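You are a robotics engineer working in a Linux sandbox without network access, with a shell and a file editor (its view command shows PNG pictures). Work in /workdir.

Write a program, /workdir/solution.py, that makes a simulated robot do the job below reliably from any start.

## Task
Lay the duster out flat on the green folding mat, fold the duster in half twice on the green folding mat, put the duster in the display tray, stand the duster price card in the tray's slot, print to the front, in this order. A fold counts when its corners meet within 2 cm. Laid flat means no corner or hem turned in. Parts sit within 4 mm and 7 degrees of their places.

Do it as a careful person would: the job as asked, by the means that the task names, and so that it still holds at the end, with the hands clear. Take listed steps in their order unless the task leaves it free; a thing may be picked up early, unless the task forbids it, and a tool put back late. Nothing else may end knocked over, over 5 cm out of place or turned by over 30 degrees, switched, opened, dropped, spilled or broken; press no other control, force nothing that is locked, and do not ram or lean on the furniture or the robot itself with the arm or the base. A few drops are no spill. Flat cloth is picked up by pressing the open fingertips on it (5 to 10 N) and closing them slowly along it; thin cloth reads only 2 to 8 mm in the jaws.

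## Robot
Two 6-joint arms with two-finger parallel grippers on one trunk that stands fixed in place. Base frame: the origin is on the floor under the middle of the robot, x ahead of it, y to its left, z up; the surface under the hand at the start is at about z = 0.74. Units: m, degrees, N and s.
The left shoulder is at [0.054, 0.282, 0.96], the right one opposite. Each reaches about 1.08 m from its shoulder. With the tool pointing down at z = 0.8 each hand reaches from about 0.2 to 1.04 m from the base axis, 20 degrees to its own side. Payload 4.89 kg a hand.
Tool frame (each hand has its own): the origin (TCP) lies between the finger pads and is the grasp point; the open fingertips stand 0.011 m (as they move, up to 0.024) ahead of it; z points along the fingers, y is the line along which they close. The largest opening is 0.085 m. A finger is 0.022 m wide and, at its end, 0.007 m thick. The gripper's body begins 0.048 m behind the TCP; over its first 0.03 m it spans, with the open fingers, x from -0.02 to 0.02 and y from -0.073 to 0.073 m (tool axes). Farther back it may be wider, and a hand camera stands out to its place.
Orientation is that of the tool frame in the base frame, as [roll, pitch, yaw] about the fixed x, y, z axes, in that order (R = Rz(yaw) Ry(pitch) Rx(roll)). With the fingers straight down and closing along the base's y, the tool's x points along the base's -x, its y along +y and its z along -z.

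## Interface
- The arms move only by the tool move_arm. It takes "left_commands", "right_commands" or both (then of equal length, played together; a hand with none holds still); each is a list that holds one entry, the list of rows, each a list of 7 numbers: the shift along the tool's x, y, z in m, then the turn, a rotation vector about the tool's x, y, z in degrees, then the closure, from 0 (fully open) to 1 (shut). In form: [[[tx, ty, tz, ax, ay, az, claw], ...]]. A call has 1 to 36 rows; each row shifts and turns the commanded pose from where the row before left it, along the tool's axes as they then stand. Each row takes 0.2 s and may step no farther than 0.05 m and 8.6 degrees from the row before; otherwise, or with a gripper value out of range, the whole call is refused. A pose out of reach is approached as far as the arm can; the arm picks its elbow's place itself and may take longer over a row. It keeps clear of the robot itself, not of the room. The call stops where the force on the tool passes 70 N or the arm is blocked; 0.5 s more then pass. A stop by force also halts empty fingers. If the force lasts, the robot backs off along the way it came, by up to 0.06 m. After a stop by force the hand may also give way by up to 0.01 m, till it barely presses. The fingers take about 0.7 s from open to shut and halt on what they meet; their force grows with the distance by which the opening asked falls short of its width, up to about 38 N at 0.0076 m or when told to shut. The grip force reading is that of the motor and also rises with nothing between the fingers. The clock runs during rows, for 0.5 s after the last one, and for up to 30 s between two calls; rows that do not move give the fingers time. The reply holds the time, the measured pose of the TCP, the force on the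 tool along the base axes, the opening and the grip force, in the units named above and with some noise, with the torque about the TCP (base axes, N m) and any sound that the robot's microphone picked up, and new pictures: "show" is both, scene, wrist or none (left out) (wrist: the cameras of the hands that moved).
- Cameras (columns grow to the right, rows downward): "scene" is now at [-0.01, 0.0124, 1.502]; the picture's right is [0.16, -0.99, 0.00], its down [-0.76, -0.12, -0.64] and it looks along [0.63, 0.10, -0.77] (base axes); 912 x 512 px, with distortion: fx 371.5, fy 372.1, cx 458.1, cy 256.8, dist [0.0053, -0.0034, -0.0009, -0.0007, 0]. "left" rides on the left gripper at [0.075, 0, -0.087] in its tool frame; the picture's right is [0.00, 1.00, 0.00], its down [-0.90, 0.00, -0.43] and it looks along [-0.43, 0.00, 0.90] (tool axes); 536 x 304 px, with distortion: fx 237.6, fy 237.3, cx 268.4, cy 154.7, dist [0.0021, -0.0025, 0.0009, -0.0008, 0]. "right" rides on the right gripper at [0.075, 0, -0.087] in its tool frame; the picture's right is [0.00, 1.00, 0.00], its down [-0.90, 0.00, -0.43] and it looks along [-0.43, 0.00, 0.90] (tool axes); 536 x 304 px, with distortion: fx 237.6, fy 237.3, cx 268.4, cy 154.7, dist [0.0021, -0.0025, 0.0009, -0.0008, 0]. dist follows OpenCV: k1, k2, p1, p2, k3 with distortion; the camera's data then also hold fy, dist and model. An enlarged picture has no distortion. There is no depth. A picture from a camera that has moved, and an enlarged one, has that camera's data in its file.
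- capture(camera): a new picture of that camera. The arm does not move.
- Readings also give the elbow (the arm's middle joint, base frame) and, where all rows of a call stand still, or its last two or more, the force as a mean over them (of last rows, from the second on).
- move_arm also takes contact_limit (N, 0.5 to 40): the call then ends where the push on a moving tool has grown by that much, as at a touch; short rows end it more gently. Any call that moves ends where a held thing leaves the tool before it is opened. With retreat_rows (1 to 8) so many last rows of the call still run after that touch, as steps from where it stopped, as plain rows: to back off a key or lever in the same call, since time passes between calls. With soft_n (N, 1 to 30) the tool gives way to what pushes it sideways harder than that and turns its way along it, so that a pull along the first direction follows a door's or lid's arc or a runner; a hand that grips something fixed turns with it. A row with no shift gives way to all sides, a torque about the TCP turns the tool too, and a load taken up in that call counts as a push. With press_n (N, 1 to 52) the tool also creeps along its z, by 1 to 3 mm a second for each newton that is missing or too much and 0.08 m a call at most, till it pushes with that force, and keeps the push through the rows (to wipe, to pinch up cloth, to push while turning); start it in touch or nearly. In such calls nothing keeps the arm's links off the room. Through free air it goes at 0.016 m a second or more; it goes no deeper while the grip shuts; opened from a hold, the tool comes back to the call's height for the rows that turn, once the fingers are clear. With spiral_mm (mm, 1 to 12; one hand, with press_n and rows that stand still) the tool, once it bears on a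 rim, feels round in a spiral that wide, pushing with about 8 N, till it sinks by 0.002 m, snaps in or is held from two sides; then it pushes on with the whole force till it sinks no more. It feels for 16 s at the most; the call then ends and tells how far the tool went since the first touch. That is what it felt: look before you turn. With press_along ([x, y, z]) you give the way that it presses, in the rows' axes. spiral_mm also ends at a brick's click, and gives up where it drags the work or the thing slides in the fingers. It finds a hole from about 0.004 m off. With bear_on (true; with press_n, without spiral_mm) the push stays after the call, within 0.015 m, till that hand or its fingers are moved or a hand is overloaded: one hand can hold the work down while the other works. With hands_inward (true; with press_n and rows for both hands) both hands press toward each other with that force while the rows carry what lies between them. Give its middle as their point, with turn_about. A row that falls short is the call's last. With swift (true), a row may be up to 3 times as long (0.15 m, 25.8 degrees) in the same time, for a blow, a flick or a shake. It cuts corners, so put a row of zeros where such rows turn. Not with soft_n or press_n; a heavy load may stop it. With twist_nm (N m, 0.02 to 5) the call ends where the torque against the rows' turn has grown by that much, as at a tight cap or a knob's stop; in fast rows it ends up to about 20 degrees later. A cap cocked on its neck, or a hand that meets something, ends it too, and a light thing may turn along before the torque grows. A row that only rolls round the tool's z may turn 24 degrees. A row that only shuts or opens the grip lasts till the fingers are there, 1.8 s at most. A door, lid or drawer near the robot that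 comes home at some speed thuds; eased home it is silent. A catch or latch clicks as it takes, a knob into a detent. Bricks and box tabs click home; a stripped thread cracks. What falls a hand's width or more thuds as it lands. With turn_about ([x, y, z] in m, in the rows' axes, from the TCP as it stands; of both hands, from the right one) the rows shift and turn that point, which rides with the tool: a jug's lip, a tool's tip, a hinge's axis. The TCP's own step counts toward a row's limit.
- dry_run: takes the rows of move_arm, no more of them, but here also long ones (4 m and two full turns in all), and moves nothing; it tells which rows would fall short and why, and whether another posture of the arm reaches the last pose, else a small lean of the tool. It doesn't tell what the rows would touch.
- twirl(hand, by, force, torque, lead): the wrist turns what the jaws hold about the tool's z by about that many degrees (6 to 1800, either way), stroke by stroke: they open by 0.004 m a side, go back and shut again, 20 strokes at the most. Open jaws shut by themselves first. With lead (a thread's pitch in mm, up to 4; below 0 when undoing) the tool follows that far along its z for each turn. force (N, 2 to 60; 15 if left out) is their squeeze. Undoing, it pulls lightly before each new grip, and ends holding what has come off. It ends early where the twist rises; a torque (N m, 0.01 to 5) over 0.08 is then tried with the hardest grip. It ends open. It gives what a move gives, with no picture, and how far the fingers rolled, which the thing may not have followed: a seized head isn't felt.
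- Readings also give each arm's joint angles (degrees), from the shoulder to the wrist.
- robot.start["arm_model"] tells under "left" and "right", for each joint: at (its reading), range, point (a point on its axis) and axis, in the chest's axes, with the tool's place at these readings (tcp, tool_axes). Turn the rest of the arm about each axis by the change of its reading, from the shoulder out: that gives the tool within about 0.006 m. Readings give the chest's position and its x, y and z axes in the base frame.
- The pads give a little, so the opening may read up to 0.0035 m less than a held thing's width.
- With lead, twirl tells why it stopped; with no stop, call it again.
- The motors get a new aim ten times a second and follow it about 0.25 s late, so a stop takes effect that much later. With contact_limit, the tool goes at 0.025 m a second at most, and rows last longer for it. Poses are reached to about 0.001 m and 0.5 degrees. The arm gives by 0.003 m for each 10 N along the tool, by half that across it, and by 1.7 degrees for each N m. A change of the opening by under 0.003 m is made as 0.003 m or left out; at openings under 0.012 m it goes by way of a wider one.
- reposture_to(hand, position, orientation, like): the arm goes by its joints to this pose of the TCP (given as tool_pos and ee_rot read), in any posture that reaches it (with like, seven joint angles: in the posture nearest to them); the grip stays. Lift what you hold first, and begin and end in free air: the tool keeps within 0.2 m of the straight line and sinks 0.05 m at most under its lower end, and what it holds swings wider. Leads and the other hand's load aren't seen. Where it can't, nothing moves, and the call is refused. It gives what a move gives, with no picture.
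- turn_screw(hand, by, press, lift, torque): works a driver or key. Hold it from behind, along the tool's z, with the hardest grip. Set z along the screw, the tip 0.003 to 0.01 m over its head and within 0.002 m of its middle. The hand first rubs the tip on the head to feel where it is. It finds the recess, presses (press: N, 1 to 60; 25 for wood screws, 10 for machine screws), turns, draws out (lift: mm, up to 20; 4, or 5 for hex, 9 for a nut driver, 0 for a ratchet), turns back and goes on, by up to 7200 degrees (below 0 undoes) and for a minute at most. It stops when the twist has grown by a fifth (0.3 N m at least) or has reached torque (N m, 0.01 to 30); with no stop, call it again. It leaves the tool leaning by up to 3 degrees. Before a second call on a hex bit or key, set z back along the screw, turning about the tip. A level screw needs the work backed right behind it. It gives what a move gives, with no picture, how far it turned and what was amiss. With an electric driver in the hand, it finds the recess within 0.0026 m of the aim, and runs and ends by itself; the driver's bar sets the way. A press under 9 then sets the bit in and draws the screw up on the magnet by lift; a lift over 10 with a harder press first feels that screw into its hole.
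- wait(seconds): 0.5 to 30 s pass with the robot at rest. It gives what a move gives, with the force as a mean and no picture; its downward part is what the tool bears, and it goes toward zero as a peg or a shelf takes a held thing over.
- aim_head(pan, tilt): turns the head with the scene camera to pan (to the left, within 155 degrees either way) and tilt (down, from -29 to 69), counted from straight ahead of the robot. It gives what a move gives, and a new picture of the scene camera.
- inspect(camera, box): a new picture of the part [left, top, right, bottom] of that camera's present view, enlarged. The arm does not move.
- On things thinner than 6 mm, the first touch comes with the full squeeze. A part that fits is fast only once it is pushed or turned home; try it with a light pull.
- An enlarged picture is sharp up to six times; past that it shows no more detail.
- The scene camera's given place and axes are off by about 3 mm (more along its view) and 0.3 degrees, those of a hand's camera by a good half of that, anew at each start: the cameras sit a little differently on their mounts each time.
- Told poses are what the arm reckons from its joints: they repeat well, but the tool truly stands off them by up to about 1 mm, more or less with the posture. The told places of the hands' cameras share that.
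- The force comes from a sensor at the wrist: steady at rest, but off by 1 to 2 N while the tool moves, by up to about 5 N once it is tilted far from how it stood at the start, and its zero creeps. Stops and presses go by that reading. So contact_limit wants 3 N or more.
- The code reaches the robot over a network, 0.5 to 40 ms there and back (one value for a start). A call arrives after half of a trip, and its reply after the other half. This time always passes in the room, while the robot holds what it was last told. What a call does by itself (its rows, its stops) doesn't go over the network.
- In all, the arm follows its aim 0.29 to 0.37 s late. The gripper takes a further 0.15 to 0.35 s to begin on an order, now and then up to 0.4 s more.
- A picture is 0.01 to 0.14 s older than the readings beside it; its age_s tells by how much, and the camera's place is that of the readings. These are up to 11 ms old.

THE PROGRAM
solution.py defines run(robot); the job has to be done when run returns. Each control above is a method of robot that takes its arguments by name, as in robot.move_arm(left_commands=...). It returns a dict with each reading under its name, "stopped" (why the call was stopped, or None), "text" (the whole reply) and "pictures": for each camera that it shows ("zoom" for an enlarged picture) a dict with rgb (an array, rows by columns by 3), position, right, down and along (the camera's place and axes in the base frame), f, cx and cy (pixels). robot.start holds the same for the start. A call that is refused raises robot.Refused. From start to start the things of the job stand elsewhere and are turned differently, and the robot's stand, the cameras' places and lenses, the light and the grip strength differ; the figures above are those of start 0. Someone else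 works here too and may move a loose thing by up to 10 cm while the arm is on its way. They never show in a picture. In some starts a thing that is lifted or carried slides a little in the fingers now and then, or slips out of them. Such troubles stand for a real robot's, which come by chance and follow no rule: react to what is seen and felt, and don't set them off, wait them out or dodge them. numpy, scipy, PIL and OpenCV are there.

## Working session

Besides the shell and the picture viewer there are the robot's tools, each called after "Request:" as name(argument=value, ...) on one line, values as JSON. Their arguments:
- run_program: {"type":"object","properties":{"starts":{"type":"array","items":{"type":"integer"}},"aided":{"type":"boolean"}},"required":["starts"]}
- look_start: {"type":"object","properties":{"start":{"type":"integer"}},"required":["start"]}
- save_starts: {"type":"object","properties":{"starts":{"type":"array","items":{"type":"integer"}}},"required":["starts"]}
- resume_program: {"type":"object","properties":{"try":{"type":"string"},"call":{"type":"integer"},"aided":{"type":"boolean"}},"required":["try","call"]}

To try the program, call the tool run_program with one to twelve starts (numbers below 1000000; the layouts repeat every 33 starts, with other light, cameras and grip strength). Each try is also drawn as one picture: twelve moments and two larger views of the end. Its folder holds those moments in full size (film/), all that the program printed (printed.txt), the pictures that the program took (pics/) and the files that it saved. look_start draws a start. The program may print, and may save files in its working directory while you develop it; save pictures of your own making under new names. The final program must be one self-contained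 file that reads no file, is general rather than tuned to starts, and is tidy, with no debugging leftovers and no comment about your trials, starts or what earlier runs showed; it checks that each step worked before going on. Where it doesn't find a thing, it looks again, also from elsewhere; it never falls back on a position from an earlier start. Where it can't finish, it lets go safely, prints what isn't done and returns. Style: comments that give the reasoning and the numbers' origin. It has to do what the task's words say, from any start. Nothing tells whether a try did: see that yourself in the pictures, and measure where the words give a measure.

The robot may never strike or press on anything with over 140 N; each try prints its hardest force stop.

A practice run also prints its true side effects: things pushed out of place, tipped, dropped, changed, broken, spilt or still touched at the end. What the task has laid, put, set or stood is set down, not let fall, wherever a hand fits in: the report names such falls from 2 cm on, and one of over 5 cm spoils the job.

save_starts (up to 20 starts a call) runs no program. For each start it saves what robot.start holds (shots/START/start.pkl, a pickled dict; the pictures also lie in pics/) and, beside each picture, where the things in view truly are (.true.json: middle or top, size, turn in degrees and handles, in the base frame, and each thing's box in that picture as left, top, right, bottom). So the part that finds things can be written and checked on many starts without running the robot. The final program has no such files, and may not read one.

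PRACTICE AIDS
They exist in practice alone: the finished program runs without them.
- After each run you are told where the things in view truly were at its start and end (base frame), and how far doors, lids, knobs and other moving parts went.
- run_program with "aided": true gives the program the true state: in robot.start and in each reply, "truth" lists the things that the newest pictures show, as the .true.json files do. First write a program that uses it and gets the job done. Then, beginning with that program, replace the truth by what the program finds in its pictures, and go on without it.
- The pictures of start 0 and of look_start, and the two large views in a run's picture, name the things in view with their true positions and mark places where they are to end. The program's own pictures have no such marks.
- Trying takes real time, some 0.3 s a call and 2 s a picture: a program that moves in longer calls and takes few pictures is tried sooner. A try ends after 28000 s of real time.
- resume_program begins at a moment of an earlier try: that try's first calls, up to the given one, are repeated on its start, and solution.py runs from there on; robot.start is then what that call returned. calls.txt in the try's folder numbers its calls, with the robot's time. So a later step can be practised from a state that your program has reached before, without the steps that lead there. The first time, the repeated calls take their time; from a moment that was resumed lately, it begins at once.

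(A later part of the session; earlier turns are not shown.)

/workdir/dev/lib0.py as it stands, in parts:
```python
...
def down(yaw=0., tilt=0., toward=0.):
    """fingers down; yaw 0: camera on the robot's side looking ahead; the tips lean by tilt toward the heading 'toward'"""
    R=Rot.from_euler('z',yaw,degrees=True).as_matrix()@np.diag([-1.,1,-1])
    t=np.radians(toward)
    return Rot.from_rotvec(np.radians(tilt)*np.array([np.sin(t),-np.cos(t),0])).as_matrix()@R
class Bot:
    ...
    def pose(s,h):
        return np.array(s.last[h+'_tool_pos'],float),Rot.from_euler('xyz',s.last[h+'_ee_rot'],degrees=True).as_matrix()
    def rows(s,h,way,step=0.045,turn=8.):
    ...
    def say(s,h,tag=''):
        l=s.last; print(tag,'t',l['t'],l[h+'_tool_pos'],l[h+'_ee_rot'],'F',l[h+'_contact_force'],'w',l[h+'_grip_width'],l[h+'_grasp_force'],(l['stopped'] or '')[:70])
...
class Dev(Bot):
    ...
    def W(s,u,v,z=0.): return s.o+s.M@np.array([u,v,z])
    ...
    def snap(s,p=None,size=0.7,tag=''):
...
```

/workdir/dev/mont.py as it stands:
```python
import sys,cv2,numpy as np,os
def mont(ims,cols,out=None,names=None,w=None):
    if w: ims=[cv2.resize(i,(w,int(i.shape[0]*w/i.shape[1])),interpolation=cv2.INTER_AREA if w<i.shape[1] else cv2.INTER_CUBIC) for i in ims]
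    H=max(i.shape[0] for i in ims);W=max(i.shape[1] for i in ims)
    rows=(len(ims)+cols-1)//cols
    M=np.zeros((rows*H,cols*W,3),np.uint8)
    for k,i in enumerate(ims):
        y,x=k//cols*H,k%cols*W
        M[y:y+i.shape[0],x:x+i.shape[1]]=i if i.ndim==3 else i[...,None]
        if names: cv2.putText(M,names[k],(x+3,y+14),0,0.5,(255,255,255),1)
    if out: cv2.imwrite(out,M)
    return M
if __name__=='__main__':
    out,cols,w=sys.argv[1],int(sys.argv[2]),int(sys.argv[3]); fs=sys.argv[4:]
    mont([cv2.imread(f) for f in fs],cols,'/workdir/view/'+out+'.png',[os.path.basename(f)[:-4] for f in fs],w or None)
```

View /workdir/view/a.png

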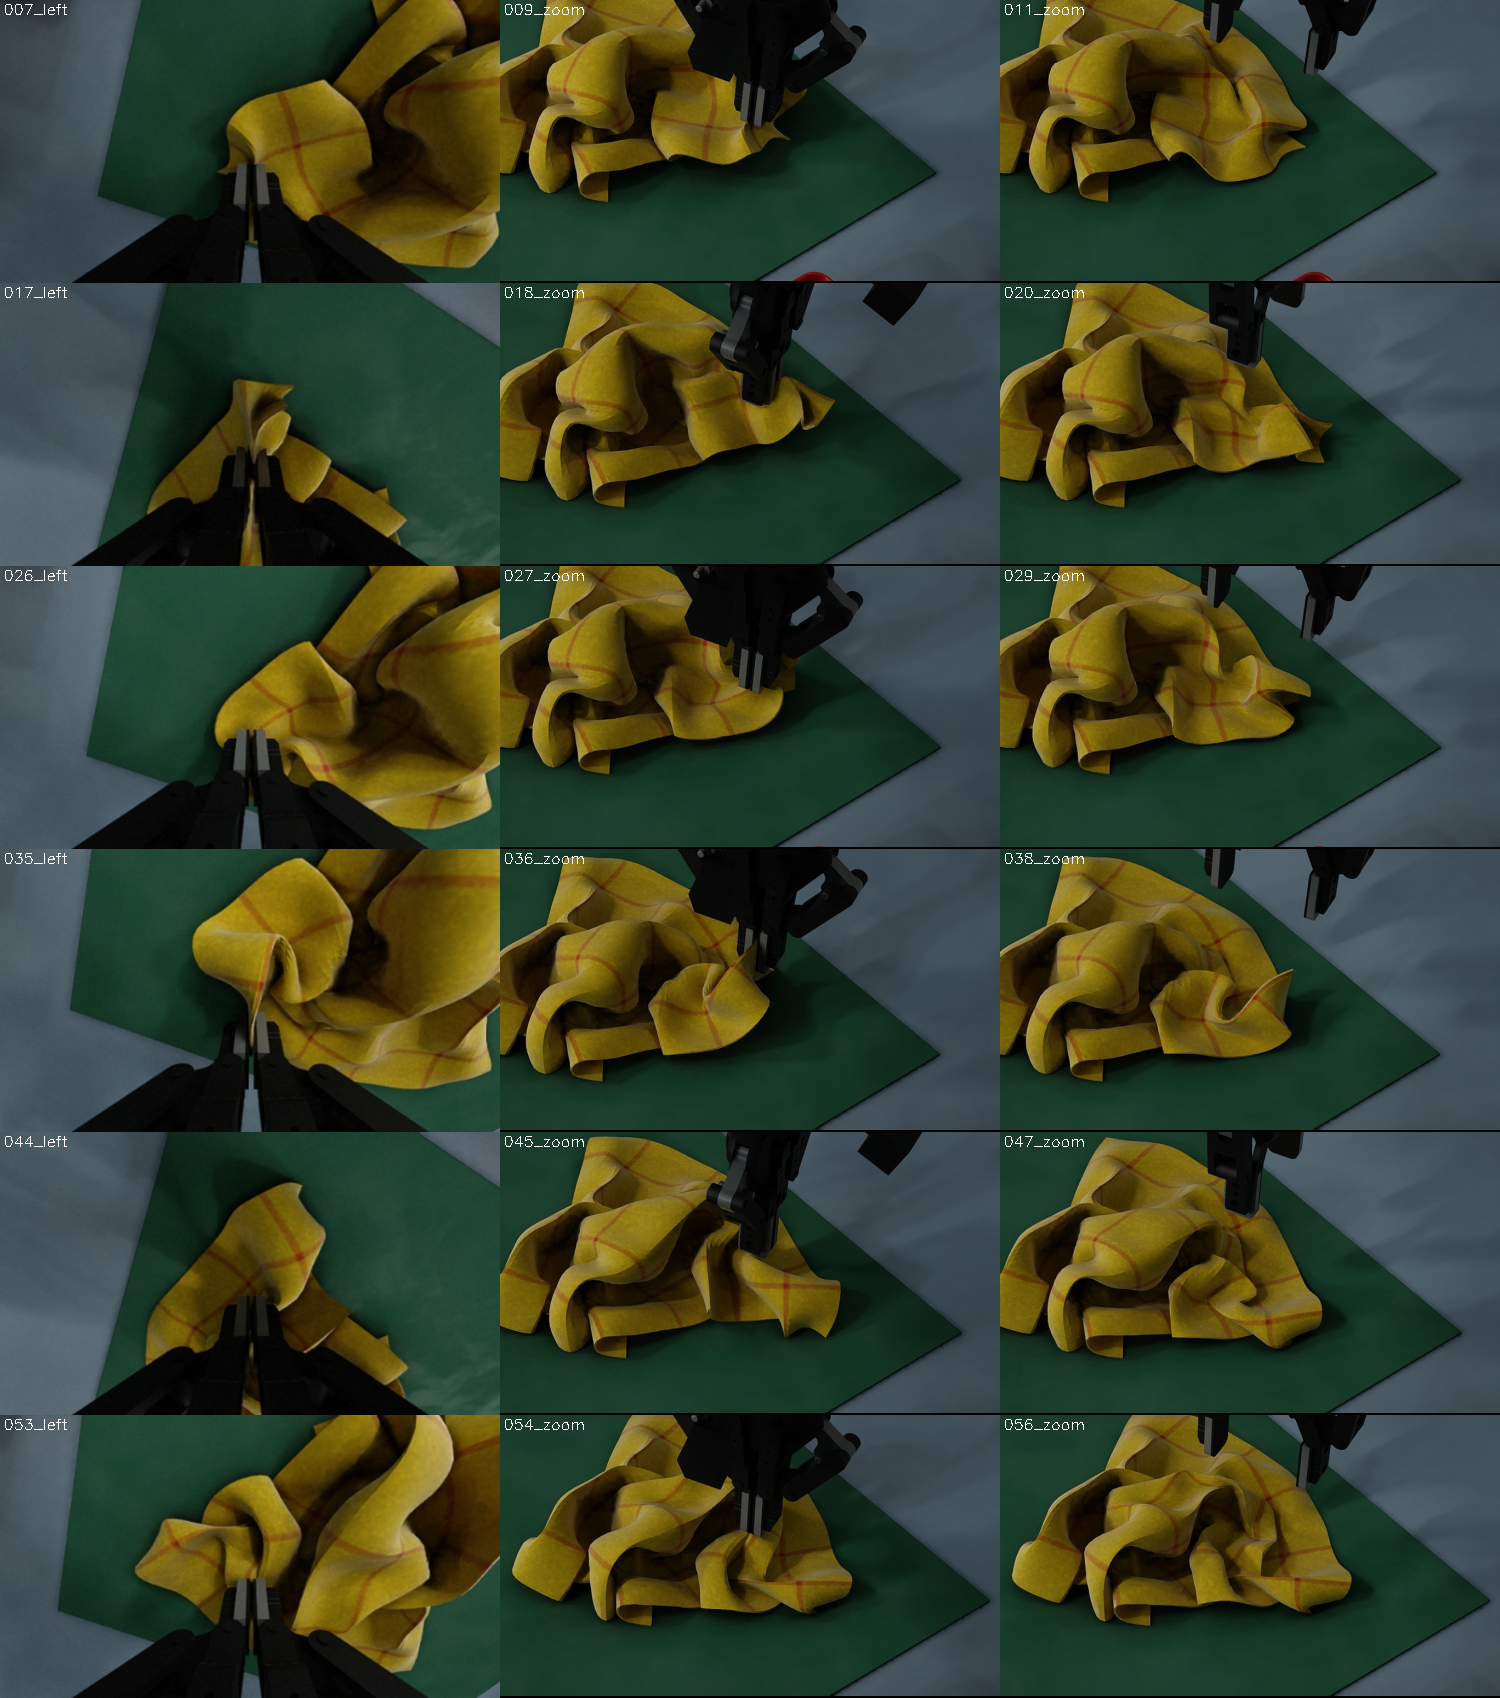

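```bash
cd /workdir; which gcc g++ cc clang tcc; python3 -c "import numba" ; python3 -c "import torch"; python3 -c "import sklearn"; python3 -c "import matplotlib"; pip list 2>/dev/null | head -40; head -22 runs/007*/printed.txt | cut -c1-170
cat >> dev/lib0.py <<'E'
BASE={'left':np.array([0.06,0.42,0.96]),'right':np.array([0.06,-0.42,0.96])}
def stretch(h,p,R):
    s=1 if h=='left' else -1
    w=np.array(p)-0.242*R[:,2]-BASE[h]; rho=np.hypot(w[0],w[1])
    ph=np.arctan2(w[1],w[0])+s*np.arcsin(0.134/rho)
    n=np.array([-np.sin(ph),np.cos(ph),0]); a=-np.cross(n,R[:,2]); a/=np.linalg.norm(a)
    q=w-0.1*a; q=q-(q@n)*n
    return np.linalg.norm(q)
def lean(h,p,yaw,lim=0.795):
    """least tilt about the closing axis that reaches"""
    az=np.degrees(np.arctan2(p[1]-BASE[h][1],p[0]-BASE[h][0]))
    yaw=az+(yaw-az+90)%180-90
    for t in range(0,46,3):
        R=down(yaw,t,yaw)
        if stretch(h,p,R)<lim: break
    return R
def go2(s,wl,wr,step=0.045,turn=8.,**kw):
    cur={h:s.pose(h) for h in ('left','right')}; L=[];Rr=[]
    for a,c in zip(wl,wr):
        n=1
        for h,w in(('left',a),('right',c)):
            p,R=cur[h]; q=p if w[0] is None else np.array(w[0]); Q=R if w[1] is None else w[1]
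            n=max(n,int(np.ceil(np.linalg.norm(q-p)/step)),int(np.ceil(np.degrees(Rot.from_matrix(R.T@Q).magnitude())/turn)),w[3] if len(w)>3 else 1); cur[h]=(q,Q)
        L.append((a[0],a[1],a[2] if len(a)>2 else None,n)); Rr.append((c[0],c[1],c[2] if len(c)>2 else None,n))
    l=s.rows('left',L,1,180); r=s.rows('right',Rr,1,180)
    for i in range(0,len(l),36):
        s.last=s.r.move_arm(left_commands=[l[i:i+36]],right_commands=[r[i:i+36]],**kw)
        if s.last['stopped']: print('STOP',s.last['stopped'][:100]); break
    return s.last
Bot.go2=go2
def tipdrop(R,op):
    """height of the TCP over the table when the fingertips touch"""
    return np.interp(op,[0,0.03,0.04,0.06,0.085],[0.024,0.0235,0.0225,0.019,0.011])*-R[2,2]+0.011*abs(R[2,0])
def pinch2(s,P,Rs,op=0.04,F=8,n=8):
    c=1-op/0.085
    at=lambda h,z:[P[h][0],P[h][1],0.742+tipdrop(Rs[h],op)+z]
    s.go2(*[[(at(h,0.10),Rs[h],c),(at(h,0.03),Rs[h]),(at(h,0.004),Rs[h],c,2)] for h in('left','right')])
    s.go2(*[[(None,None,c,3),(None,None,1,n),(None,None,1,2)] for h in('left','right')],press_n=F)
    s.say('left','pinched');s.say('right','pinched')
Dev.pinch2=pinch2
E
cat > dev/e4.py <<'E'
import time
def run(robot):
    b=Dev(robot); t=time.time()
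    b.snap()
    cen=np.array(b.T['duster']['centre'])
    P={};Rs={}
    for h,i in(('left',3),('right',2)):
        d=cen-b.oc[i]; d[2]=0; d/=np.linalg.norm(d)
        P[h]=b.oc[i]+0.035*d
        Rs[h]=lean(h,P[h]+[0,0,0.02],np.degrees(np.arctan2(d[1],d[0])))
    b.pinch2(P,Rs); print('real',time.time()-t)
    H=(('left',-1),('right',1))
    def at(v,z,w=0.12): return [[(b.W(s*w,v,z),Rs[h])] for h,s in H]
    b.go2(*[[(P[h]+[0,0,0.12],Rs[h])] for h,s in H],step=0.03); b.say('left');b.say('right')
    b.go2(*at(-0.05,0.36,0.11),step=0.04,show='wrist'); b.say('left');b.say('right')
    b.snap(b.W(0,-0.05,0.2),0.8)
    b.go2(*at(-0.29,0.36,0.12),step=0.04); b.say('left');b.say('right')
    b.go2(*at(-0.29,0.07,0.12),step=0.04); b.say('left');b.say('right')
    b.snap(b.W(0,-0.25,0.0),0.8)
    b.go2(*at(-0.12,0.045,0.125),step=0.025)
    b.go2(*at(0.11,0.04,0.125),step=0.025); b.say('left');b.say('right')
    b.go2(*at(0.12,0.03,0.125),step=0.025,show='wrist')
    b.snap()
    b.go2(*[[(None,None,0.5,4),(b.W(s*0.125,0.12,0.15),None)] for h,s in H])
    b.go2([([0.55,0.45,1.0],down(0))],[([0.5,-0.35,1.0],down(0))])
    b.snap()
    print('real',time.time()-t)
E
cat dev/lib0.py dev/e4.py > solution.py
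```

```text
 open 0.4 top 0.067 [-0.03  -0.016  0.001] [ 0.088 -0.004  0.001] [0.156 0.134 0.001] [-0.105  0.105  0.001] [0.143 0.119 0.153 0.263]
--- 0.055 -20 0.06 8 12
touch t 6.4 [0.7439, 0.0181, 0.7625] [-179.9, 0.0, 160.1] F [-0.1, 0.3, 1.1] w 0.0607 0.4 stopped in row 6 (left hand): the force on the tool changed by as much
pinched t 11.2 [0.7444, 0.0165, 0.7676] [-179.7, 0.5, 159.9] F [-0.5, -3.0, 7.0] w 0.0019 34.7 
 t 12.7 [0.7437, 0.0194, 0.7955] [179.7, -0.3, 160.0] F [0.2, 0.7, -1.3] w 0.0019 34.7 
 open 0.37 top 0.068 [-0.03  -0.015  0.001] [ 0.088 -0.004  0.001] [0.123 0.126 0.011] [-0.105  0.105  0.001] [0.142 0.119 0.134 0.23 ]
 open 0.38 top 0.067 [-0.03  -0.015  0.001] [ 0.088 -0.004  0.001] [0.129 0.137 0.001] [-0.105  0.105  0.001] [0.142 0.119 0.146 0.236]
--- 0.055 70 0.06 8 12
touch t 21.1 [0.7656, 0.0352, 0.7632] [179.8, 0.1, -110.0] F [0.4, 0.0, 1.1] w 0.0605 0.1 stopped in row 6 (left hand): the force on the tool changed by as much
pinched t 32.4 [0.7661, 0.0349, 0.7678] [-180.0, 0.1, -110.0] F [-1.8, 1.1, 7.6] w 0.0053 5.2 
 t 34.0 [0.7658, 0.0342, 0.796] [-180.0, 0.1, -110.0] F [-0.4, 0.1, -0.4] w 0.0031 35.2 
 open 0.33 top 0.078 [-0.029 -0.015  0.001] [ 0.086 -0.004  0.001] [0.132 0.117 0.041] [-0.105  0.105  0.001] [0.142 0.115 0.135 0.241]
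 open 0.35 top 0.066 [-0.03  -0.015  0.001] [ 0.086 -0.004  0.001] [0.134 0.129 0.002] [-0.105  0.105  0.001] [0.142 0.117 0.141 0.24 ]
--- 0.04 -20 0.04 8 12
touch t 42.2 [0.7523, 0.0231, 0.7675] [179.9, -0.1, 160.0] F [-0.5, 0.3, 0.4] w 0.0403 0.5 stopped in row 5 (left hand): the force on the tool changed by as much
pinched t 48.5 [0.7518, 0.0207, 0.7681] [-179.7, 0.2, 160.0] F [-1.6, -3.7, 9.4] w 0.0024 21.7 
 t 50.0 [0.7513, 0.0244, 0.7954] [179.9, -0.1, 160.0] F [-0.6, 0.9, -0.5] w 0.0024 21.4 
 open 0.35 top 0.065 [-0.03  -0.015  0.001] [ 0.085 -0.004  0.001] [0.104 0.144 0.01 ] [-0.105  0.105  0.001] [0.142 0.116 0.149 0.213]
 open 0.35 top 0.065 [-0.03  -0.015  0.001] [ 0.085 -0.004  0.001] [0.108 0.145 0.001] [-0.105  0.105  0.001] [0.142 0.116 0.151 0.217]
--- 0.03 -20 0.085 8 16
touch t 56.5 [0.7773, 0.0199, 0.7554] [179.6, 0.0, 160.1] F [-0.1, 0.1, 1.1] w 0.0852 0.1 stopped in row 7 (left hand): the force on the tool changed by as much
pinched t 67.2 [0.7777, 0.0203, 0.7685] [179.7, 0.0, 159.9] F [0.4, 1.0, 7.7] w 0.0065 4.8 
which: no gcc in (/usr/local/sbin:/usr/local/bin:/usr/sbin:/usr/bin:/sbin:/bin)
which: no g++ in (/usr/local/sbin:/usr/local/bin:/usr/sbin:/usr/bin:/sbin:/bin)
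which: no cc in (/usr/local/sbin:/usr/local/bin:/usr/sbin:/usr/bin:/sbin:/bin)
which: no clang in (/usr/local/sbin:/usr/local/bin:/usr/sbin:/usr/bin:/sbin:/bin)
which: no tcc in (/usr/local/sbin:/usr/local/bin:/usr/sbin:/usr/bin:/sbin:/bin)
Traceback (most recent call last):
  File "<string>", line 1, in <module>
    import numba
ModuleNotFoundError: No module named 'numba'
Traceback (most recent call last):
  File "<string>", line 1, in <module>
    import torch
ModuleNotFoundError: No module named 'torch'
Traceback (most recent call last):
  File "<string>", line 1, in <module>
    import sklearn
ModuleNotFoundError: No module named 'sklearn'
Traceback (most recent call last):
  File "<string>", line 1, in <module>
    import matplotlib
ModuleNotFoundError: No module named 'matplotlib'
```

Request:
run_program(starts=[0,1,2], aided=true)

```text
start 0: the program ran to its end; ended at 34 s after 16 calls; force stops 0; side effects: none; picture: runs/008_start0/film.png
truly, at the start (base frame, m): duster middle [0.859, 0.192, 0.759], its own corners [[0.842, 0.275, 0.743], [0.771, 0.186, 0.743], [0.803, 0.039, 0.743], [0.993, 0.248, 0.743]], 41% lying open; green folding mat top [0.776, 0.206, 0.742], turned -135.0 degrees; tray top [0.497, 0.005, 0.744], turned -135.0 degrees; duster price card middle [0.64, -0.088, 0.782], turned -139.0 degrees; card stand middle [0.641, -0.089, 0.752], turned -139.0 degrees; display tray middle [0.502, 0.001, 0.765], turned -135.0 degrees
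truly, at the end (base frame, m): duster middle [0.642, 0.176, 0.746], its own corners [[0.438, 0.216, 0.72], [0.6, 0.238, 0.745], [0.776, -0.002, 0.743], [0.579, 0.245, 0.743]], 38% lying open; green folding mat top [0.776, 0.206, 0.742], turned -135.0 degrees; tray top [0.497, 0.005, 0.744], turned -135.0 degrees; duster price card middle [0.64, -0.088, 0.782], turned -139.0 degrees; card stand middle [0.641, -0.089, 0.752], turned -139.0 degrees; travel bottle middle [0.893, 0.493, 0.793], turned -163.0 degrees; display tray middle [0.502, 0.001, 0.765], turned -135.0 degrees
 open 0.41 top 0.062 [-0.095 -0.002  0.001] [0.018 0.011 0.001] [0.099 0.137 0.001] [-0.183  0.124  0.001] [0.153 0.114 0.15  0.282]
pinched t 11.0 [0.9617, 0.2358, 0.7667] [179.7, 6.2, -157.5] F [-0.1, 2.3, 7.3] w 0.0 30.3 
pinched t 11.0 [0.8137, 0.0733, 0.7678] [179.9, 0.1, -110.3] F [-3.7, 0.7, 6.9] w 0.0025 37.9 
real 35.7699716091156
STOP stopped in row 3 (left hand): the held thing left the tool; the commanded pose is now the measured o
 t 12.4 [0.9609, 0.2344, 0.829] [-179.8, 5.8, -157.4] F [-0.4, 0.1, 0.1] w 0.0 30.0 stopped in row 3 (left hand): the held thing left the tool; the comman
 t 12.4 [0.8155, 0.0706, 0.8296] [180.0, -0.1, -110.3] F [0.0, -0.2, -0.3] w 0.0025 37.8 stopped in row 3 (left hand): the held thing left the tool; the comman
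 t 15.8 [0.8184, 0.3183, 1.1014] [-179.8, 5.8, -157.4] F [-0.3, -0.8, 0.7] w 0.0 31.1 
 t 15.8 [0.6669, 0.1586, 1.0909] [-179.9, 0.2, -110.3] F [0.4, 0.1, -0.3] w 0.0025 37.9 
 open 0.11 top 0.342 [-0.041 -0.04   0.002] [ 0.124 -0.047  0.082] [ 0.135 -0.032  0.342] [ 0.095 -0.016  0.056] [0.149 0.184 0.261 0.289]
 t 17.3 [0.7257, 0.4206, 1.1019] [180.0, 6.1, -157.4] F [-0.3, -0.7, 0.5] w 0.0 30.2 
 t 17.3 [0.58, 0.2372, 1.0956] [-179.8, 0.4, -110.3] F [0.2, -0.3, -0.4] w 0.0025 38.0 
 t 19.7 [0.6554, 0.4958, 0.8123] [179.9, 6.0, -157.5] F [0.3, -0.4, 0.8] w 0.0 30.5 
 t 19.7 [0.4862, 0.3262, 0.8125] [-179.8, 0.1, -109.8] F [-0.2, -0.1, 0.1] w 0.0025 37.5 
 open 0.08 top 0.064 [ 0.161 -0.326 -0.324] [ 0.063 -0.298 -0.205] [ 0.144 -0.279  0.064] [ 0.052 -0.309 -0.227] [0.147 0.156 0.282 0.307]
 t 25.3 [0.9413, 0.216, 0.7808] [-180.0, 5.9, -157.4] F [-0.3, 0.3, 0.6] w 0.0 30.4 
 t 25.3 [0.7662, 0.0398, 0.7825] [-180.0, 0.2, -110.3] F [-0.4, 0.6, 0.0] w 0.0025 37.6 
 open 0.38 top 0.025 [ 0.231 -0.248 -0.016] [ 0.102 -0.147  0.002] [0.149 0.131 0.025] [ 0.112 -0.168  0.001] [0.145 0.165 0.283 0.302]
 open 0.38 top 0.022 [ 0.232 -0.246 -0.022] [ 0.102 -0.147  0.003] [0.147 0.147 0.001] [ 0.112 -0.167  0.001] [0.146 0.165 0.298 0.316]
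real 130.65737676620483

start 1: the program ran to its end; ended at 35 s after 16 calls; force stops 0; side effects: none; picture: runs/008_start1/film.png
truly, at the start (base frame, m): duster middle [0.764, 0.121, 0.76], its own corners [[0.751, 0.203, 0.743], [0.676, 0.111, 0.743], [0.725, -0.034, 0.743], [0.89, 0.171, 0.743]], 40% lying open; green folding mat top [0.741, 0.171, 0.742], turned -135.0 degrees; tray top [0.462, -0.03, 0.744], turned -135.0 degrees; duster price card middle [0.617, -0.2, 0.782], turned -162.0 degrees; card stand middle [0.618, -0.201, 0.752], turned -162.0 degrees; travel bottle middle [0.858, 0.457, 0.793], turned -163.0 degrees; display tray middle [0.466, -0.035, 0.765], turned -135.0 degrees; price ticket middle [0.946, 0.412, 0.808], turned -135.0 degrees; travel bottle middle [0.9, 0.521, 0.793], turned -150.0 degrees
truly, at the end (base frame, m): duster middle [0.765, 0.179, 0.746], its own corners [[0.741, 0.347, 0.743], [0.554, 0.201, 0.743], [0.743, -0.029, 0.745], [0.956, 0.173, 0.761]], 78% lying open; green folding mat top [0.741, 0.171, 0.742], turned -135.0 degrees; tray top [0.462, -0.03, 0.744], turned -135.0 degrees; duster price card middle [0.617, -0.2, 0.782], turned -162.0 degrees; card stand middle [0.618, -0.201, 0.752], turned -162.0 degrees; travel bottle middle [0.858, 0.457, 0.793], turned -163.0 degrees; display tray middle [0.466, -0.035, 0.765], turned -135.0 degrees; travel bottle middle [0.9, 0.521, 0.793], turned -150.0 degrees; price ticket middle [0.946, 0.412, 0.808], turned -135.0 degrees
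 open 0.4 top 0.067 [-0.03  -0.016  0.001] [ 0.088 -0.004  0.001] [0.156 0.134 0.001] [-0.105  0.105  0.001] [0.143 0.119 0.153 0.263]
pinched t 12.9 [0.8579, 0.1582, 0.7678] [-179.9, 0.5, -158.5] F [-0.1, 1.1, 8.5] w 0.0055 4.7 
pinched t 12.9 [0.7341, 0.0007, 0.7676] [-179.9, 0.2, -104.2] F [-0.1, 1.9, 8.4] w 0.0024 35.1 
real 44.24731707572937
 t 14.5 [0.8579, 0.1581, 0.8584] [179.9, -0.5, -158.5] F [-0.3, 0.1, -0.8] w 0.0019 34.7 
 t 14.5 [0.7332, 0.0, 0.8586] [179.9, -0.1, -104.1] F [-0.2, 0.4, -0.7] w 0.0024 34.8 
 t 16.8 [0.7823, 0.2838, 1.1019] [-179.8, -0.2, -158.0] F [-0.3, -0.2, -1.0] w 0.0019 34.9 
 t 16.8 [0.6272, 0.1281, 1.1016] [179.9, -0.1, -104.1] F [-0.1, 0.2, -0.8] w 0.0024 34.6 
 open 0.22 top 0.354 [-0.112 -0.077  0.128] [ 0.097 -0.08   0.085] [ 0.139 -0.035  0.347] [-0.129 -0.066  0.342] [0.215 0.214 0.269 0.271]
 t 19.0 [0.6206, 0.4607, 1.1017] [179.9, 0.3, -158.6] F [-1.3, -1.1, -0.3] w 0.0019 34.4 
 t 19.0 [0.4521, 0.2914, 1.1015] [179.9, 0.0, -104.1] F [1.1, 0.9, 0.3] w 0.0024 35.0 
 t 21.3 [0.6204, 0.4618, 0.8122] [179.9, -0.2, -158.1] F [-1.5, -1.7, -0.4] w 0.0019 34.5 
 t 21.3 [0.4511, 0.2908, 0.8122] [179.9, 0.0, -104.1] F [2.1, 1.7, -0.2] w 0.0024 35.4 
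 open 0.23 top 0.064 [-0.129 -0.29  -0.164] [ 0.093 -0.318 -0.206] [ 0.146 -0.275  0.053] [-0.139 -0.305  0.045] [0.21  0.228 0.268 0.287]
 t 26.2 [0.9065, 0.1803, 0.782] [-179.8, 0.1, -158.6] F [-6.6, -4.8, -0.2] w 0.0019 34.7 
 t 26.2 [0.7305, 0.0057, 0.7839] [-179.6, 0.0, -104.2] F [5.9, 5.8, -0.2] w 0.0024 34.7 
 open 0.75 top 0.026 [-0.124 -0.126  0.001] [ 0.111 -0.153  0.001] [0.15  0.134 0.012] [-0.147  0.127  0.026] [0.255 0.237 0.291 0.297]
 open 0.78 top 0.026 [-0.124 -0.124  0.001] [ 0.111 -0.153  0.001] [0.14  0.143 0.003] [-0.153  0.151  0.019] [0.277 0.237 0.298 0.294]
real 141.18207812309265

start 2: the program ran to its end; ended at 39 s after 16 calls; force stops 0; side effects: none; picture: runs/008_start2/film.png
truly, at the start (base frame, m): duster middle [0.822, 0.109, 0.759], its own corners [[0.817, 0.201, 0.743], [0.739, 0.115, 0.743], [0.775, -0.041, 0.743], [0.933, 0.146, 0.743]], 40% lying open; green folding mat top [0.741, 0.171, 0.742], turned -135.0 degrees; tray top [0.462, -0.03, 0.744], turned -135.0 degrees; duster price card middle [0.655, -0.168, 0.782], turned -154.0 degrees; card stand middle [0.656, -0.169, 0.752], turned -154.0 degrees; display tray middle [0.466, -0.035, 0.765], turned -135.0 degrees; travel bottle middle [0.858, 0.457, 0.793], turned -163.0 degrees; price ticket middle [0.946, 0.412, 0.808], turned -135.0 degrees; travel bottle middle [0.9, 0.521, 0.793], turned -150.0 degrees
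truly, at the end (base frame, m): duster middle [0.786, 0.175, 0.746], its own corners [[0.823, 0.356, 0.743], [0.581, 0.213, 0.743], [0.732, -0.007, 0.743], [0.92, 0.208, 0.746]], 72% lying open; green folding mat top [0.741, 0.171, 0.742], turned -135.0 degrees; tray top [0.462, -0.03, 0.744], turned -135.0 degrees; duster price card middle [0.655, -0.168, 0.782], turned -154.0 degrees; card stand middle [0.656, -0.169, 0.752], turned -154.0 degrees; travel bottle middle [0.858, 0.457, 0.793], turned -163.0 degrees; display tray middle [0.466, -0.035, 0.765], turned -135.0 degrees; travel bottle middle [0.9, 0.521, 0.793], turned -150.0 degrees; price ticket middle [0.946, 0.412, 0.808], turned -135.0 degrees
 open 0.4 top 0.062 [-0.075  0.033  0.001] [0.041 0.038 0.001] [0.126 0.174 0.001] [-0.118  0.153  0.001] [0.128 0.116 0.16  0.245]
pinched t 12.1 [0.9004, 0.136, 0.7681] [-180.0, 0.3, -161.4] F [1.2, 2.7, 6.6] w 0.0048 4.1 
pinched t 12.1 [0.786, -0.0076, 0.7672] [-179.8, -0.4, -107.7] F [-3.6, -1.8, 8.6] w 0.0064 5.8 
real 45.01091456413269
 t 13.8 [0.8998, 0.1343, 0.8589] [180.0, -0.3, -161.8] F [-0.3, -0.3, -0.1] w 0.002 30.2 
 t 13.8 [0.7845, -0.0079, 0.8582] [179.8, 0.1, -107.1] F [-0.1, 0.2, -1.0] w 0.002 29.9 
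 t 16.3 [0.7833, 0.2844, 1.1015] [-179.8, -0.1, -161.4] F [0.1, 0.6, 0.0] w 0.002 29.6 
 t 16.3 [0.6274, 0.1273, 1.1017] [180.0, 0.2, -107.5] F [-0.6, 0.5, -0.4] w 0.002 29.8 
 open 0.16 top 0.347 [-0.083 -0.08   0.129] [ 0.091 -0.077  0.092] [ 0.134 -0.04   0.311] [-0.142 -0.033  0.285] [0.173 0.178 0.226 0.277]
 t 18.5 [0.6203, 0.4609, 1.1025] [179.9, 0.1, -161.5] F [0.3, 0.1, -0.3] w 0.002 30.2 
 t 18.5 [0.4509, 0.2911, 1.1036] [179.8, 0.1, -107.1] F [0.4, 0.4, -0.2] w 0.002 29.8 
 t 20.8 [0.6206, 0.4609, 0.8122] [179.9, 0.2, -161.5] F [-0.1, 0.4, 0.2] w 0.002 29.7 
 t 20.8 [0.4518, 0.2911, 0.8117] [-179.9, 0.0, -107.6] F [0.2, 0.5, 0.1] w 0.002 29.5 
 open 0.19 top 0.058 [-0.117 -0.315 -0.162] [ 0.093 -0.317 -0.199] [ 0.139 -0.269  0.024] [-0.137 -0.266 -0.004] [0.167 0.213 0.233 0.278]
 t 26.0 [0.9065, 0.1815, 0.7833] [179.9, -0.1, -161.7] F [-2.8, 3.0, 3.5] w 0.002 29.6 
 t 26.0 [0.7303, 0.0048, 0.783] [-179.9, 0.0, -107.1] F [0.1, 1.1, 0.3] w 0.002 29.6 
 open 0.69 top 0.025 [-0.189 -0.076  0.001] [ 0.084 -0.144  0.001] [0.138 0.108 0.001] [-0.152  0.098  0.008] [0.178 0.281 0.257 0.29 ]
 open 0.72 top 0.031 [-0.189 -0.073  0.001] [ 0.083 -0.143  0.001] [0.132 0.12  0.001] [-0.153  0.1    0.004] [0.177 0.281 0.267 0.286]
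real 152.61855745315552
```

```bash
cd /workdir; python3 dev/mont.py a 5 400 $(for d in $(ls -d runs/* | tail -3); do ls $d/pics/*zoom.png; done)
```

```text
(no output)
```

View /workdir/view/a.png

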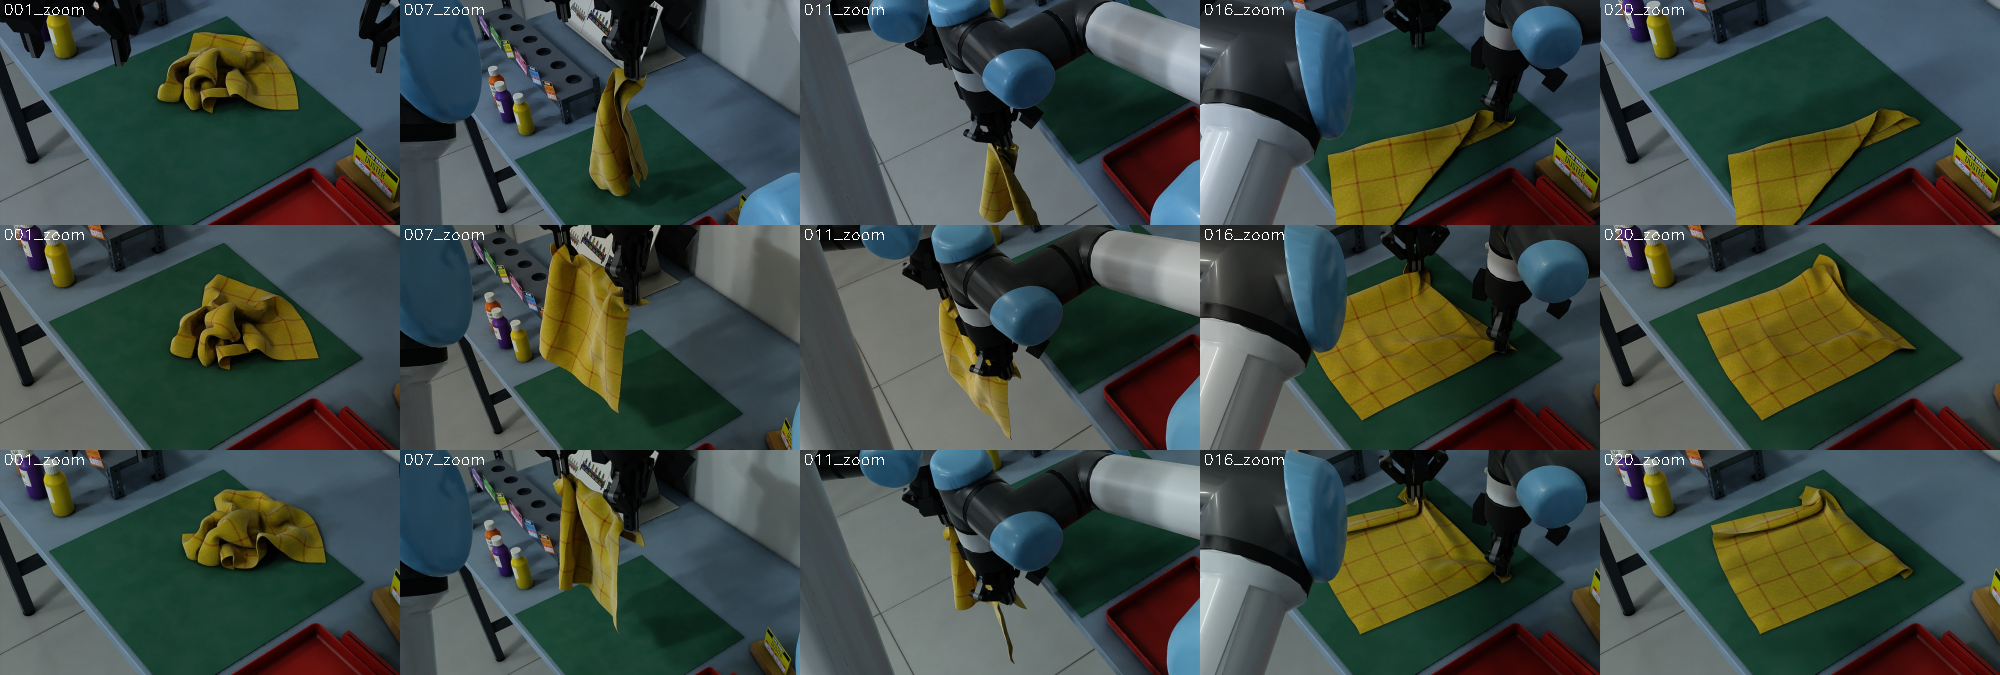

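```bash
cd /workdir; python3 dev/mont.py a 2 900 runs/008_start1/pics/020_zoom.png runs/008_start2/pics/020_zoom.png runs/008_start1/pics/007_zoom.png runs/008_start2/pics/007_zoom.png; python3 dev/mont.py b 4 450 $(ls runs/008_start[12]/pics/*_left.png runs/008_start[12]/pics/*_right.png | grep -v /000_)
```

```text
(no output)
```

View /workdir/view/a.png

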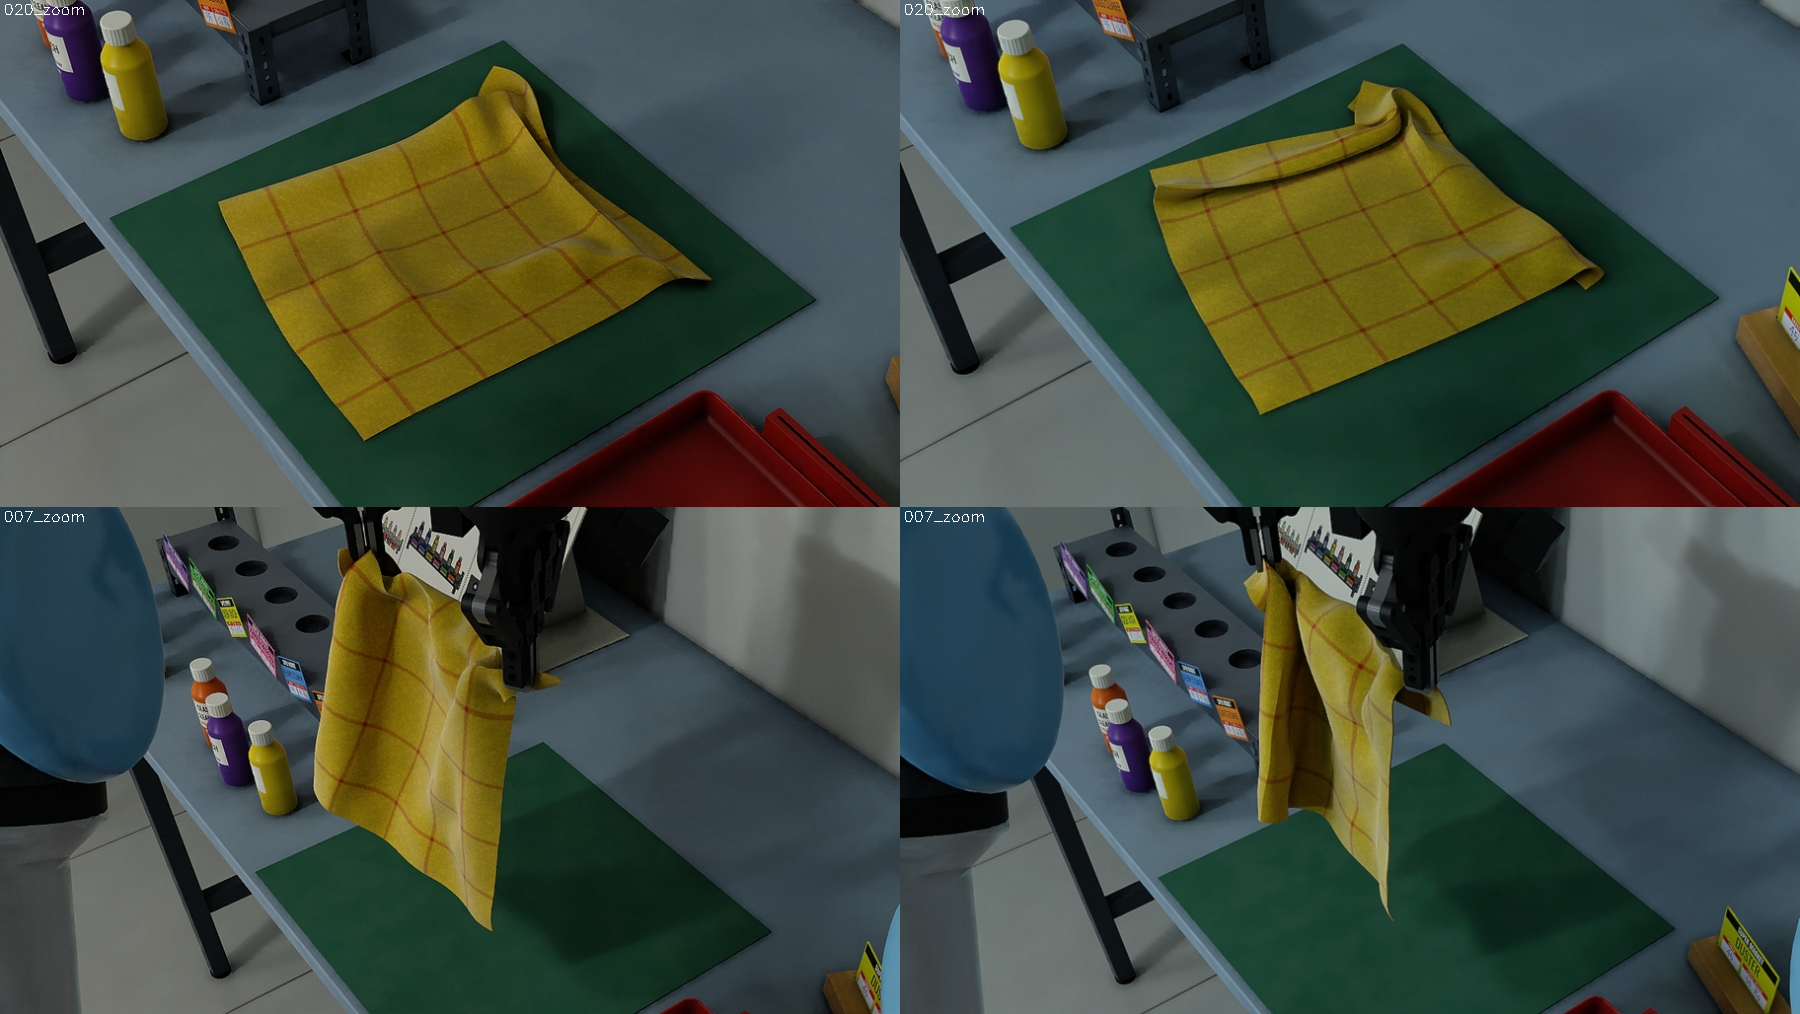

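View /workdir/view/b.png

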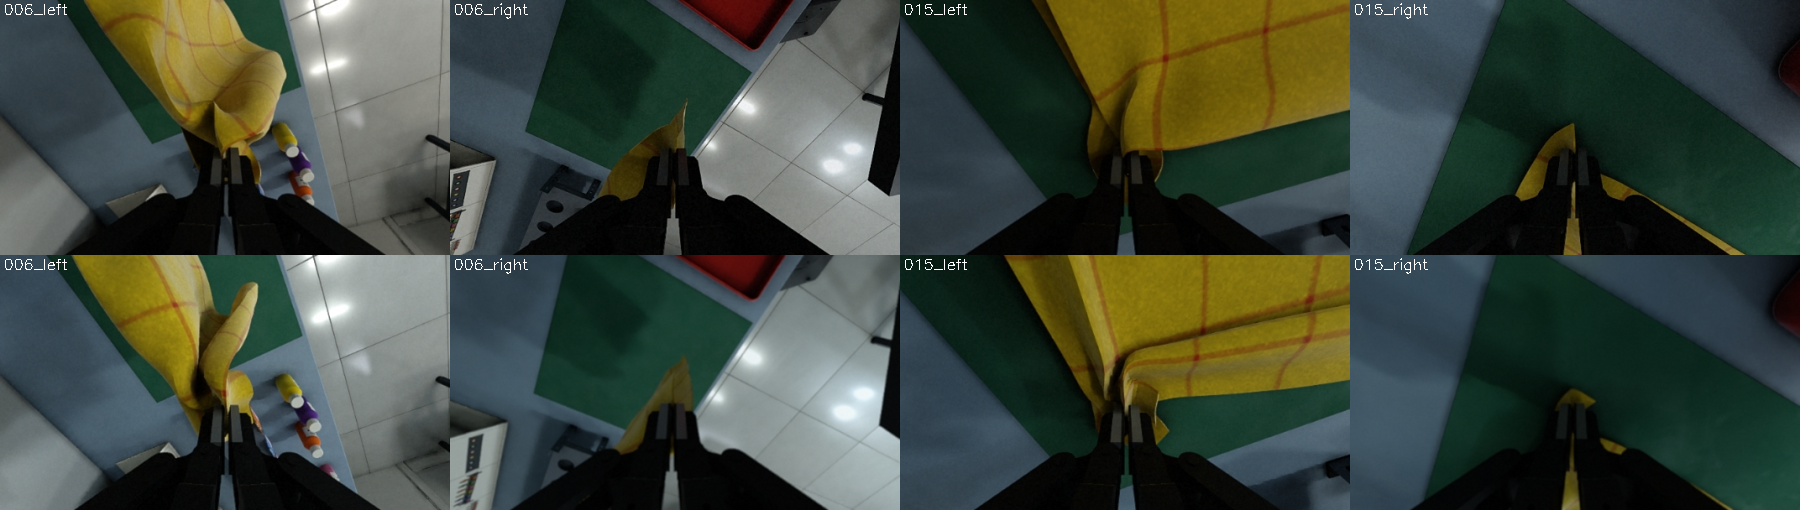

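Request:
save_starts(starts=[33,66,99,132,165,198,231,264,297,330,363,396])

```text
shots/33: start.pkl, pics/000_scene.true.json, pics/000_right.true.json, pics/000_left.true.json
shots/66: start.pkl, pics/000_scene.true.json, pics/000_right.true.json, pics/000_left.true.json
shots/99: start.pkl, pics/000_scene.true.json, pics/000_right.true.json, pics/000_left.true.json
shots/132: start.pkl, pics/000_scene.true.json, pics/000_right.true.json, pics/000_left.true.json
shots/165: start.pkl, pics/000_scene.true.json, pics/000_right.true.json, pics/000_left.true.json
shots/198: start.pkl, pics/000_scene.true.json, pics/000_right.true.json, pics/000_left.true.json
shots/231: start.pkl, pics/000_scene.true.json, pics/000_right.true.json, pics/000_left.true.json
shots/264: start.pkl, pics/000_scene.true.json, pics/000_right.true.json, pics/000_left.true.json
shots/297: start.pkl, pics/000_scene.true.json, pics/000_right.true.json, pics/000_left.true.json
shots/330: start.pkl, pics/000_scene.true.json, pics/000_right.true.json, pics/000_left.true.json
shots/363: start.pkl, pics/000_scene.true.json, pics/000_right.true.json, pics/000_left.true.json
shots/396: start.pkl, pics/000_scene.true.json, pics/000_right.true.json, pics/000_left.true.json
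```

```bash
cd /workdir; python3 - <<'E'
import json,pickle,numpy as np
for s in range(0,397,33):
    d=pickle.load(open(f'shots/{s}/start.pkl','rb'))
    th={t['name']:t for t in json.load(open(f'shots/{s}/pics/000_scene.true.json'))['things']}
    print(s,d['pictures']['scene']['f'],d['pictures']['left']['f'],th['duster']['own_corners'],th['duster price card']['centre'],d['left_tool_pos'])
E
cat > dev/util.py <<'E'
import json,cv2,numpy as np,glob,os
def load(f):
    p=json.load(open(f[:-4]+'.json'))
    p={k:(np.array(v) if isinstance(v,list) else v) for k,v in p.items()}
    p['rgb']=cv2.imread(f)[...,::-1].copy(); return p
def pix(pic,P):
    d=np.array(P,float)-pic['position']; z=d@pic['along']
    return np.stack([pic['cx']+pic['f']*(d@pic['right'])/z,pic['cy']+pic.get('fy',pic['f'])*(d@pic['down'])/z],-1)
def ortho(pic,o,yaw,half=0.25,res=0.001,z=0.001):
    a=np.radians(yaw); n=int(2*half/res); g=(np.arange(n)+.5)*res-half
    u,v=np.meshgrid(g,-g)
    P=np.stack([o[0]+u*np.cos(a)-v*np.sin(a),o[1]+u*np.sin(a)+v*np.cos(a),u*0+o[2]+z],-1)
    m=pix(pic,P).astype(np.float32)
    return cv2.remap(pic['rgb'],m[...,0],m[...,1],cv2.INTER_LINEAR)
E
python3 - <<'E'
import sys; sys.path.insert(0,'/workdir/dev')
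from util import *
from mont import mont
a=ortho(load('runs/008_start0/pics/001_zoom.png'),[0.776,0.206,0.742],-135)
b=ortho(load('runs/008_start1/pics/020_zoom.png'),[0.741,0.171,0.742],-135)
mont([a[...,::-1],b[...,::-1]],2,'view/a.png',w=750)
E
```

```text
0 371.5 237.6 [[0.842, 0.275, 0.743], [0.771, 0.186, 0.743], [0.803, 0.039, 0.743], [0.993, 0.248, 0.743]] [0.64, -0.088, 0.782] [0.4939, 0.2661, 1.0807]
33 363.6 237.6 [[0.842, 0.275, 0.743], [0.771, 0.186, 0.743], [0.803, 0.039, 0.743], [0.993, 0.248, 0.743]] [0.64, -0.088, 0.782] [0.6879, 0.3393, 1.0625]
66 352.8 237.6 [[0.842, 0.275, 0.743], [0.771, 0.186, 0.743], [0.803, 0.039, 0.743], [0.993, 0.248, 0.743]] [0.64, -0.088, 0.782] [0.6194, 0.3456, 1.0489]
99 421.5 237.6 [[0.842, 0.275, 0.743], [0.771, 0.186, 0.743], [0.803, 0.039, 0.743], [0.993, 0.248, 0.743]] [0.64, -0.088, 0.782] [0.5483, 0.2875, 1.0199]
132 386.1 237.6 [[0.842, 0.275, 0.743], [0.771, 0.186, 0.743], [0.803, 0.039, 0.743], [0.993, 0.248, 0.743]] [0.64, -0.088, 0.782] [0.5367, 0.3026, 1.0731]
165 335.8 237.6 [[0.842, 0.275, 0.743], [0.771, 0.186, 0.743], [0.803, 0.039, 0.743], [0.993, 0.248, 0.743]] [0.64, -0.088, 0.782] [0.615, 0.3348, 0.9857]
198 392.1 237.6 [[0.842, 0.275, 0.743], [0.771, 0.186, 0.743], [0.803, 0.039, 0.743], [0.993, 0.248, 0.743]] [0.64, -0.088, 0.782] [0.6611, 0.3586, 1.0571]
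231 326.1 237.6 [[0.842, 0.275, 0.743], [0.771, 0.186, 0.743], [0.803, 0.039, 0.743], [0.993, 0.248, 0.743]] [0.64, -0.088, 0.782] [0.6908, 0.3827, 1.0122]
264 413.4 237.6 [[0.842, 0.275, 0.743], [0.771, 0.186, 0.743], [0.803, 0.039, 0.743], [0.993, 0.248, 0.743]] [0.64, -0.088, 0.782] [0.507, 0.2386, 1.0786]
297 386.1 237.6 [[0.842, 0.275, 0.743], [0.771, 0.186, 0.743], [0.803, 0.039, 0.743], [0.993, 0.248, 0.743]] [0.64, -0.088, 0.782] [0.503, 0.2489, 1.0284]
330 352.7 237.6 [[0.842, 0.275, 0.743], [0.771, 0.186, 0.743], [0.803, 0.039, 0.743], [0.993, 0.248, 0.743]] [0.64, -0.088, 0.782] [0.5389, 0.3137, 1.038]
363 340.0 237.6 [[0.842, 0.275, 0.743], [0.771, 0.186, 0.743], [0.803, 0.039, 0.743], [0.993, 0.248, 0.743]] [0.64, -0.088, 0.782] [0.5223, 0.2824, 0.9819]
396 380.7 237.6 [[0.842, 0.275, 0.743], [0.771, 0.186, 0.743], [0.803, 0.039, 0.743], [0.993, 0.248, 0.743]] [0.64, -0.088, 0.782] [0.6351, 0.3509, 1.0276]
```

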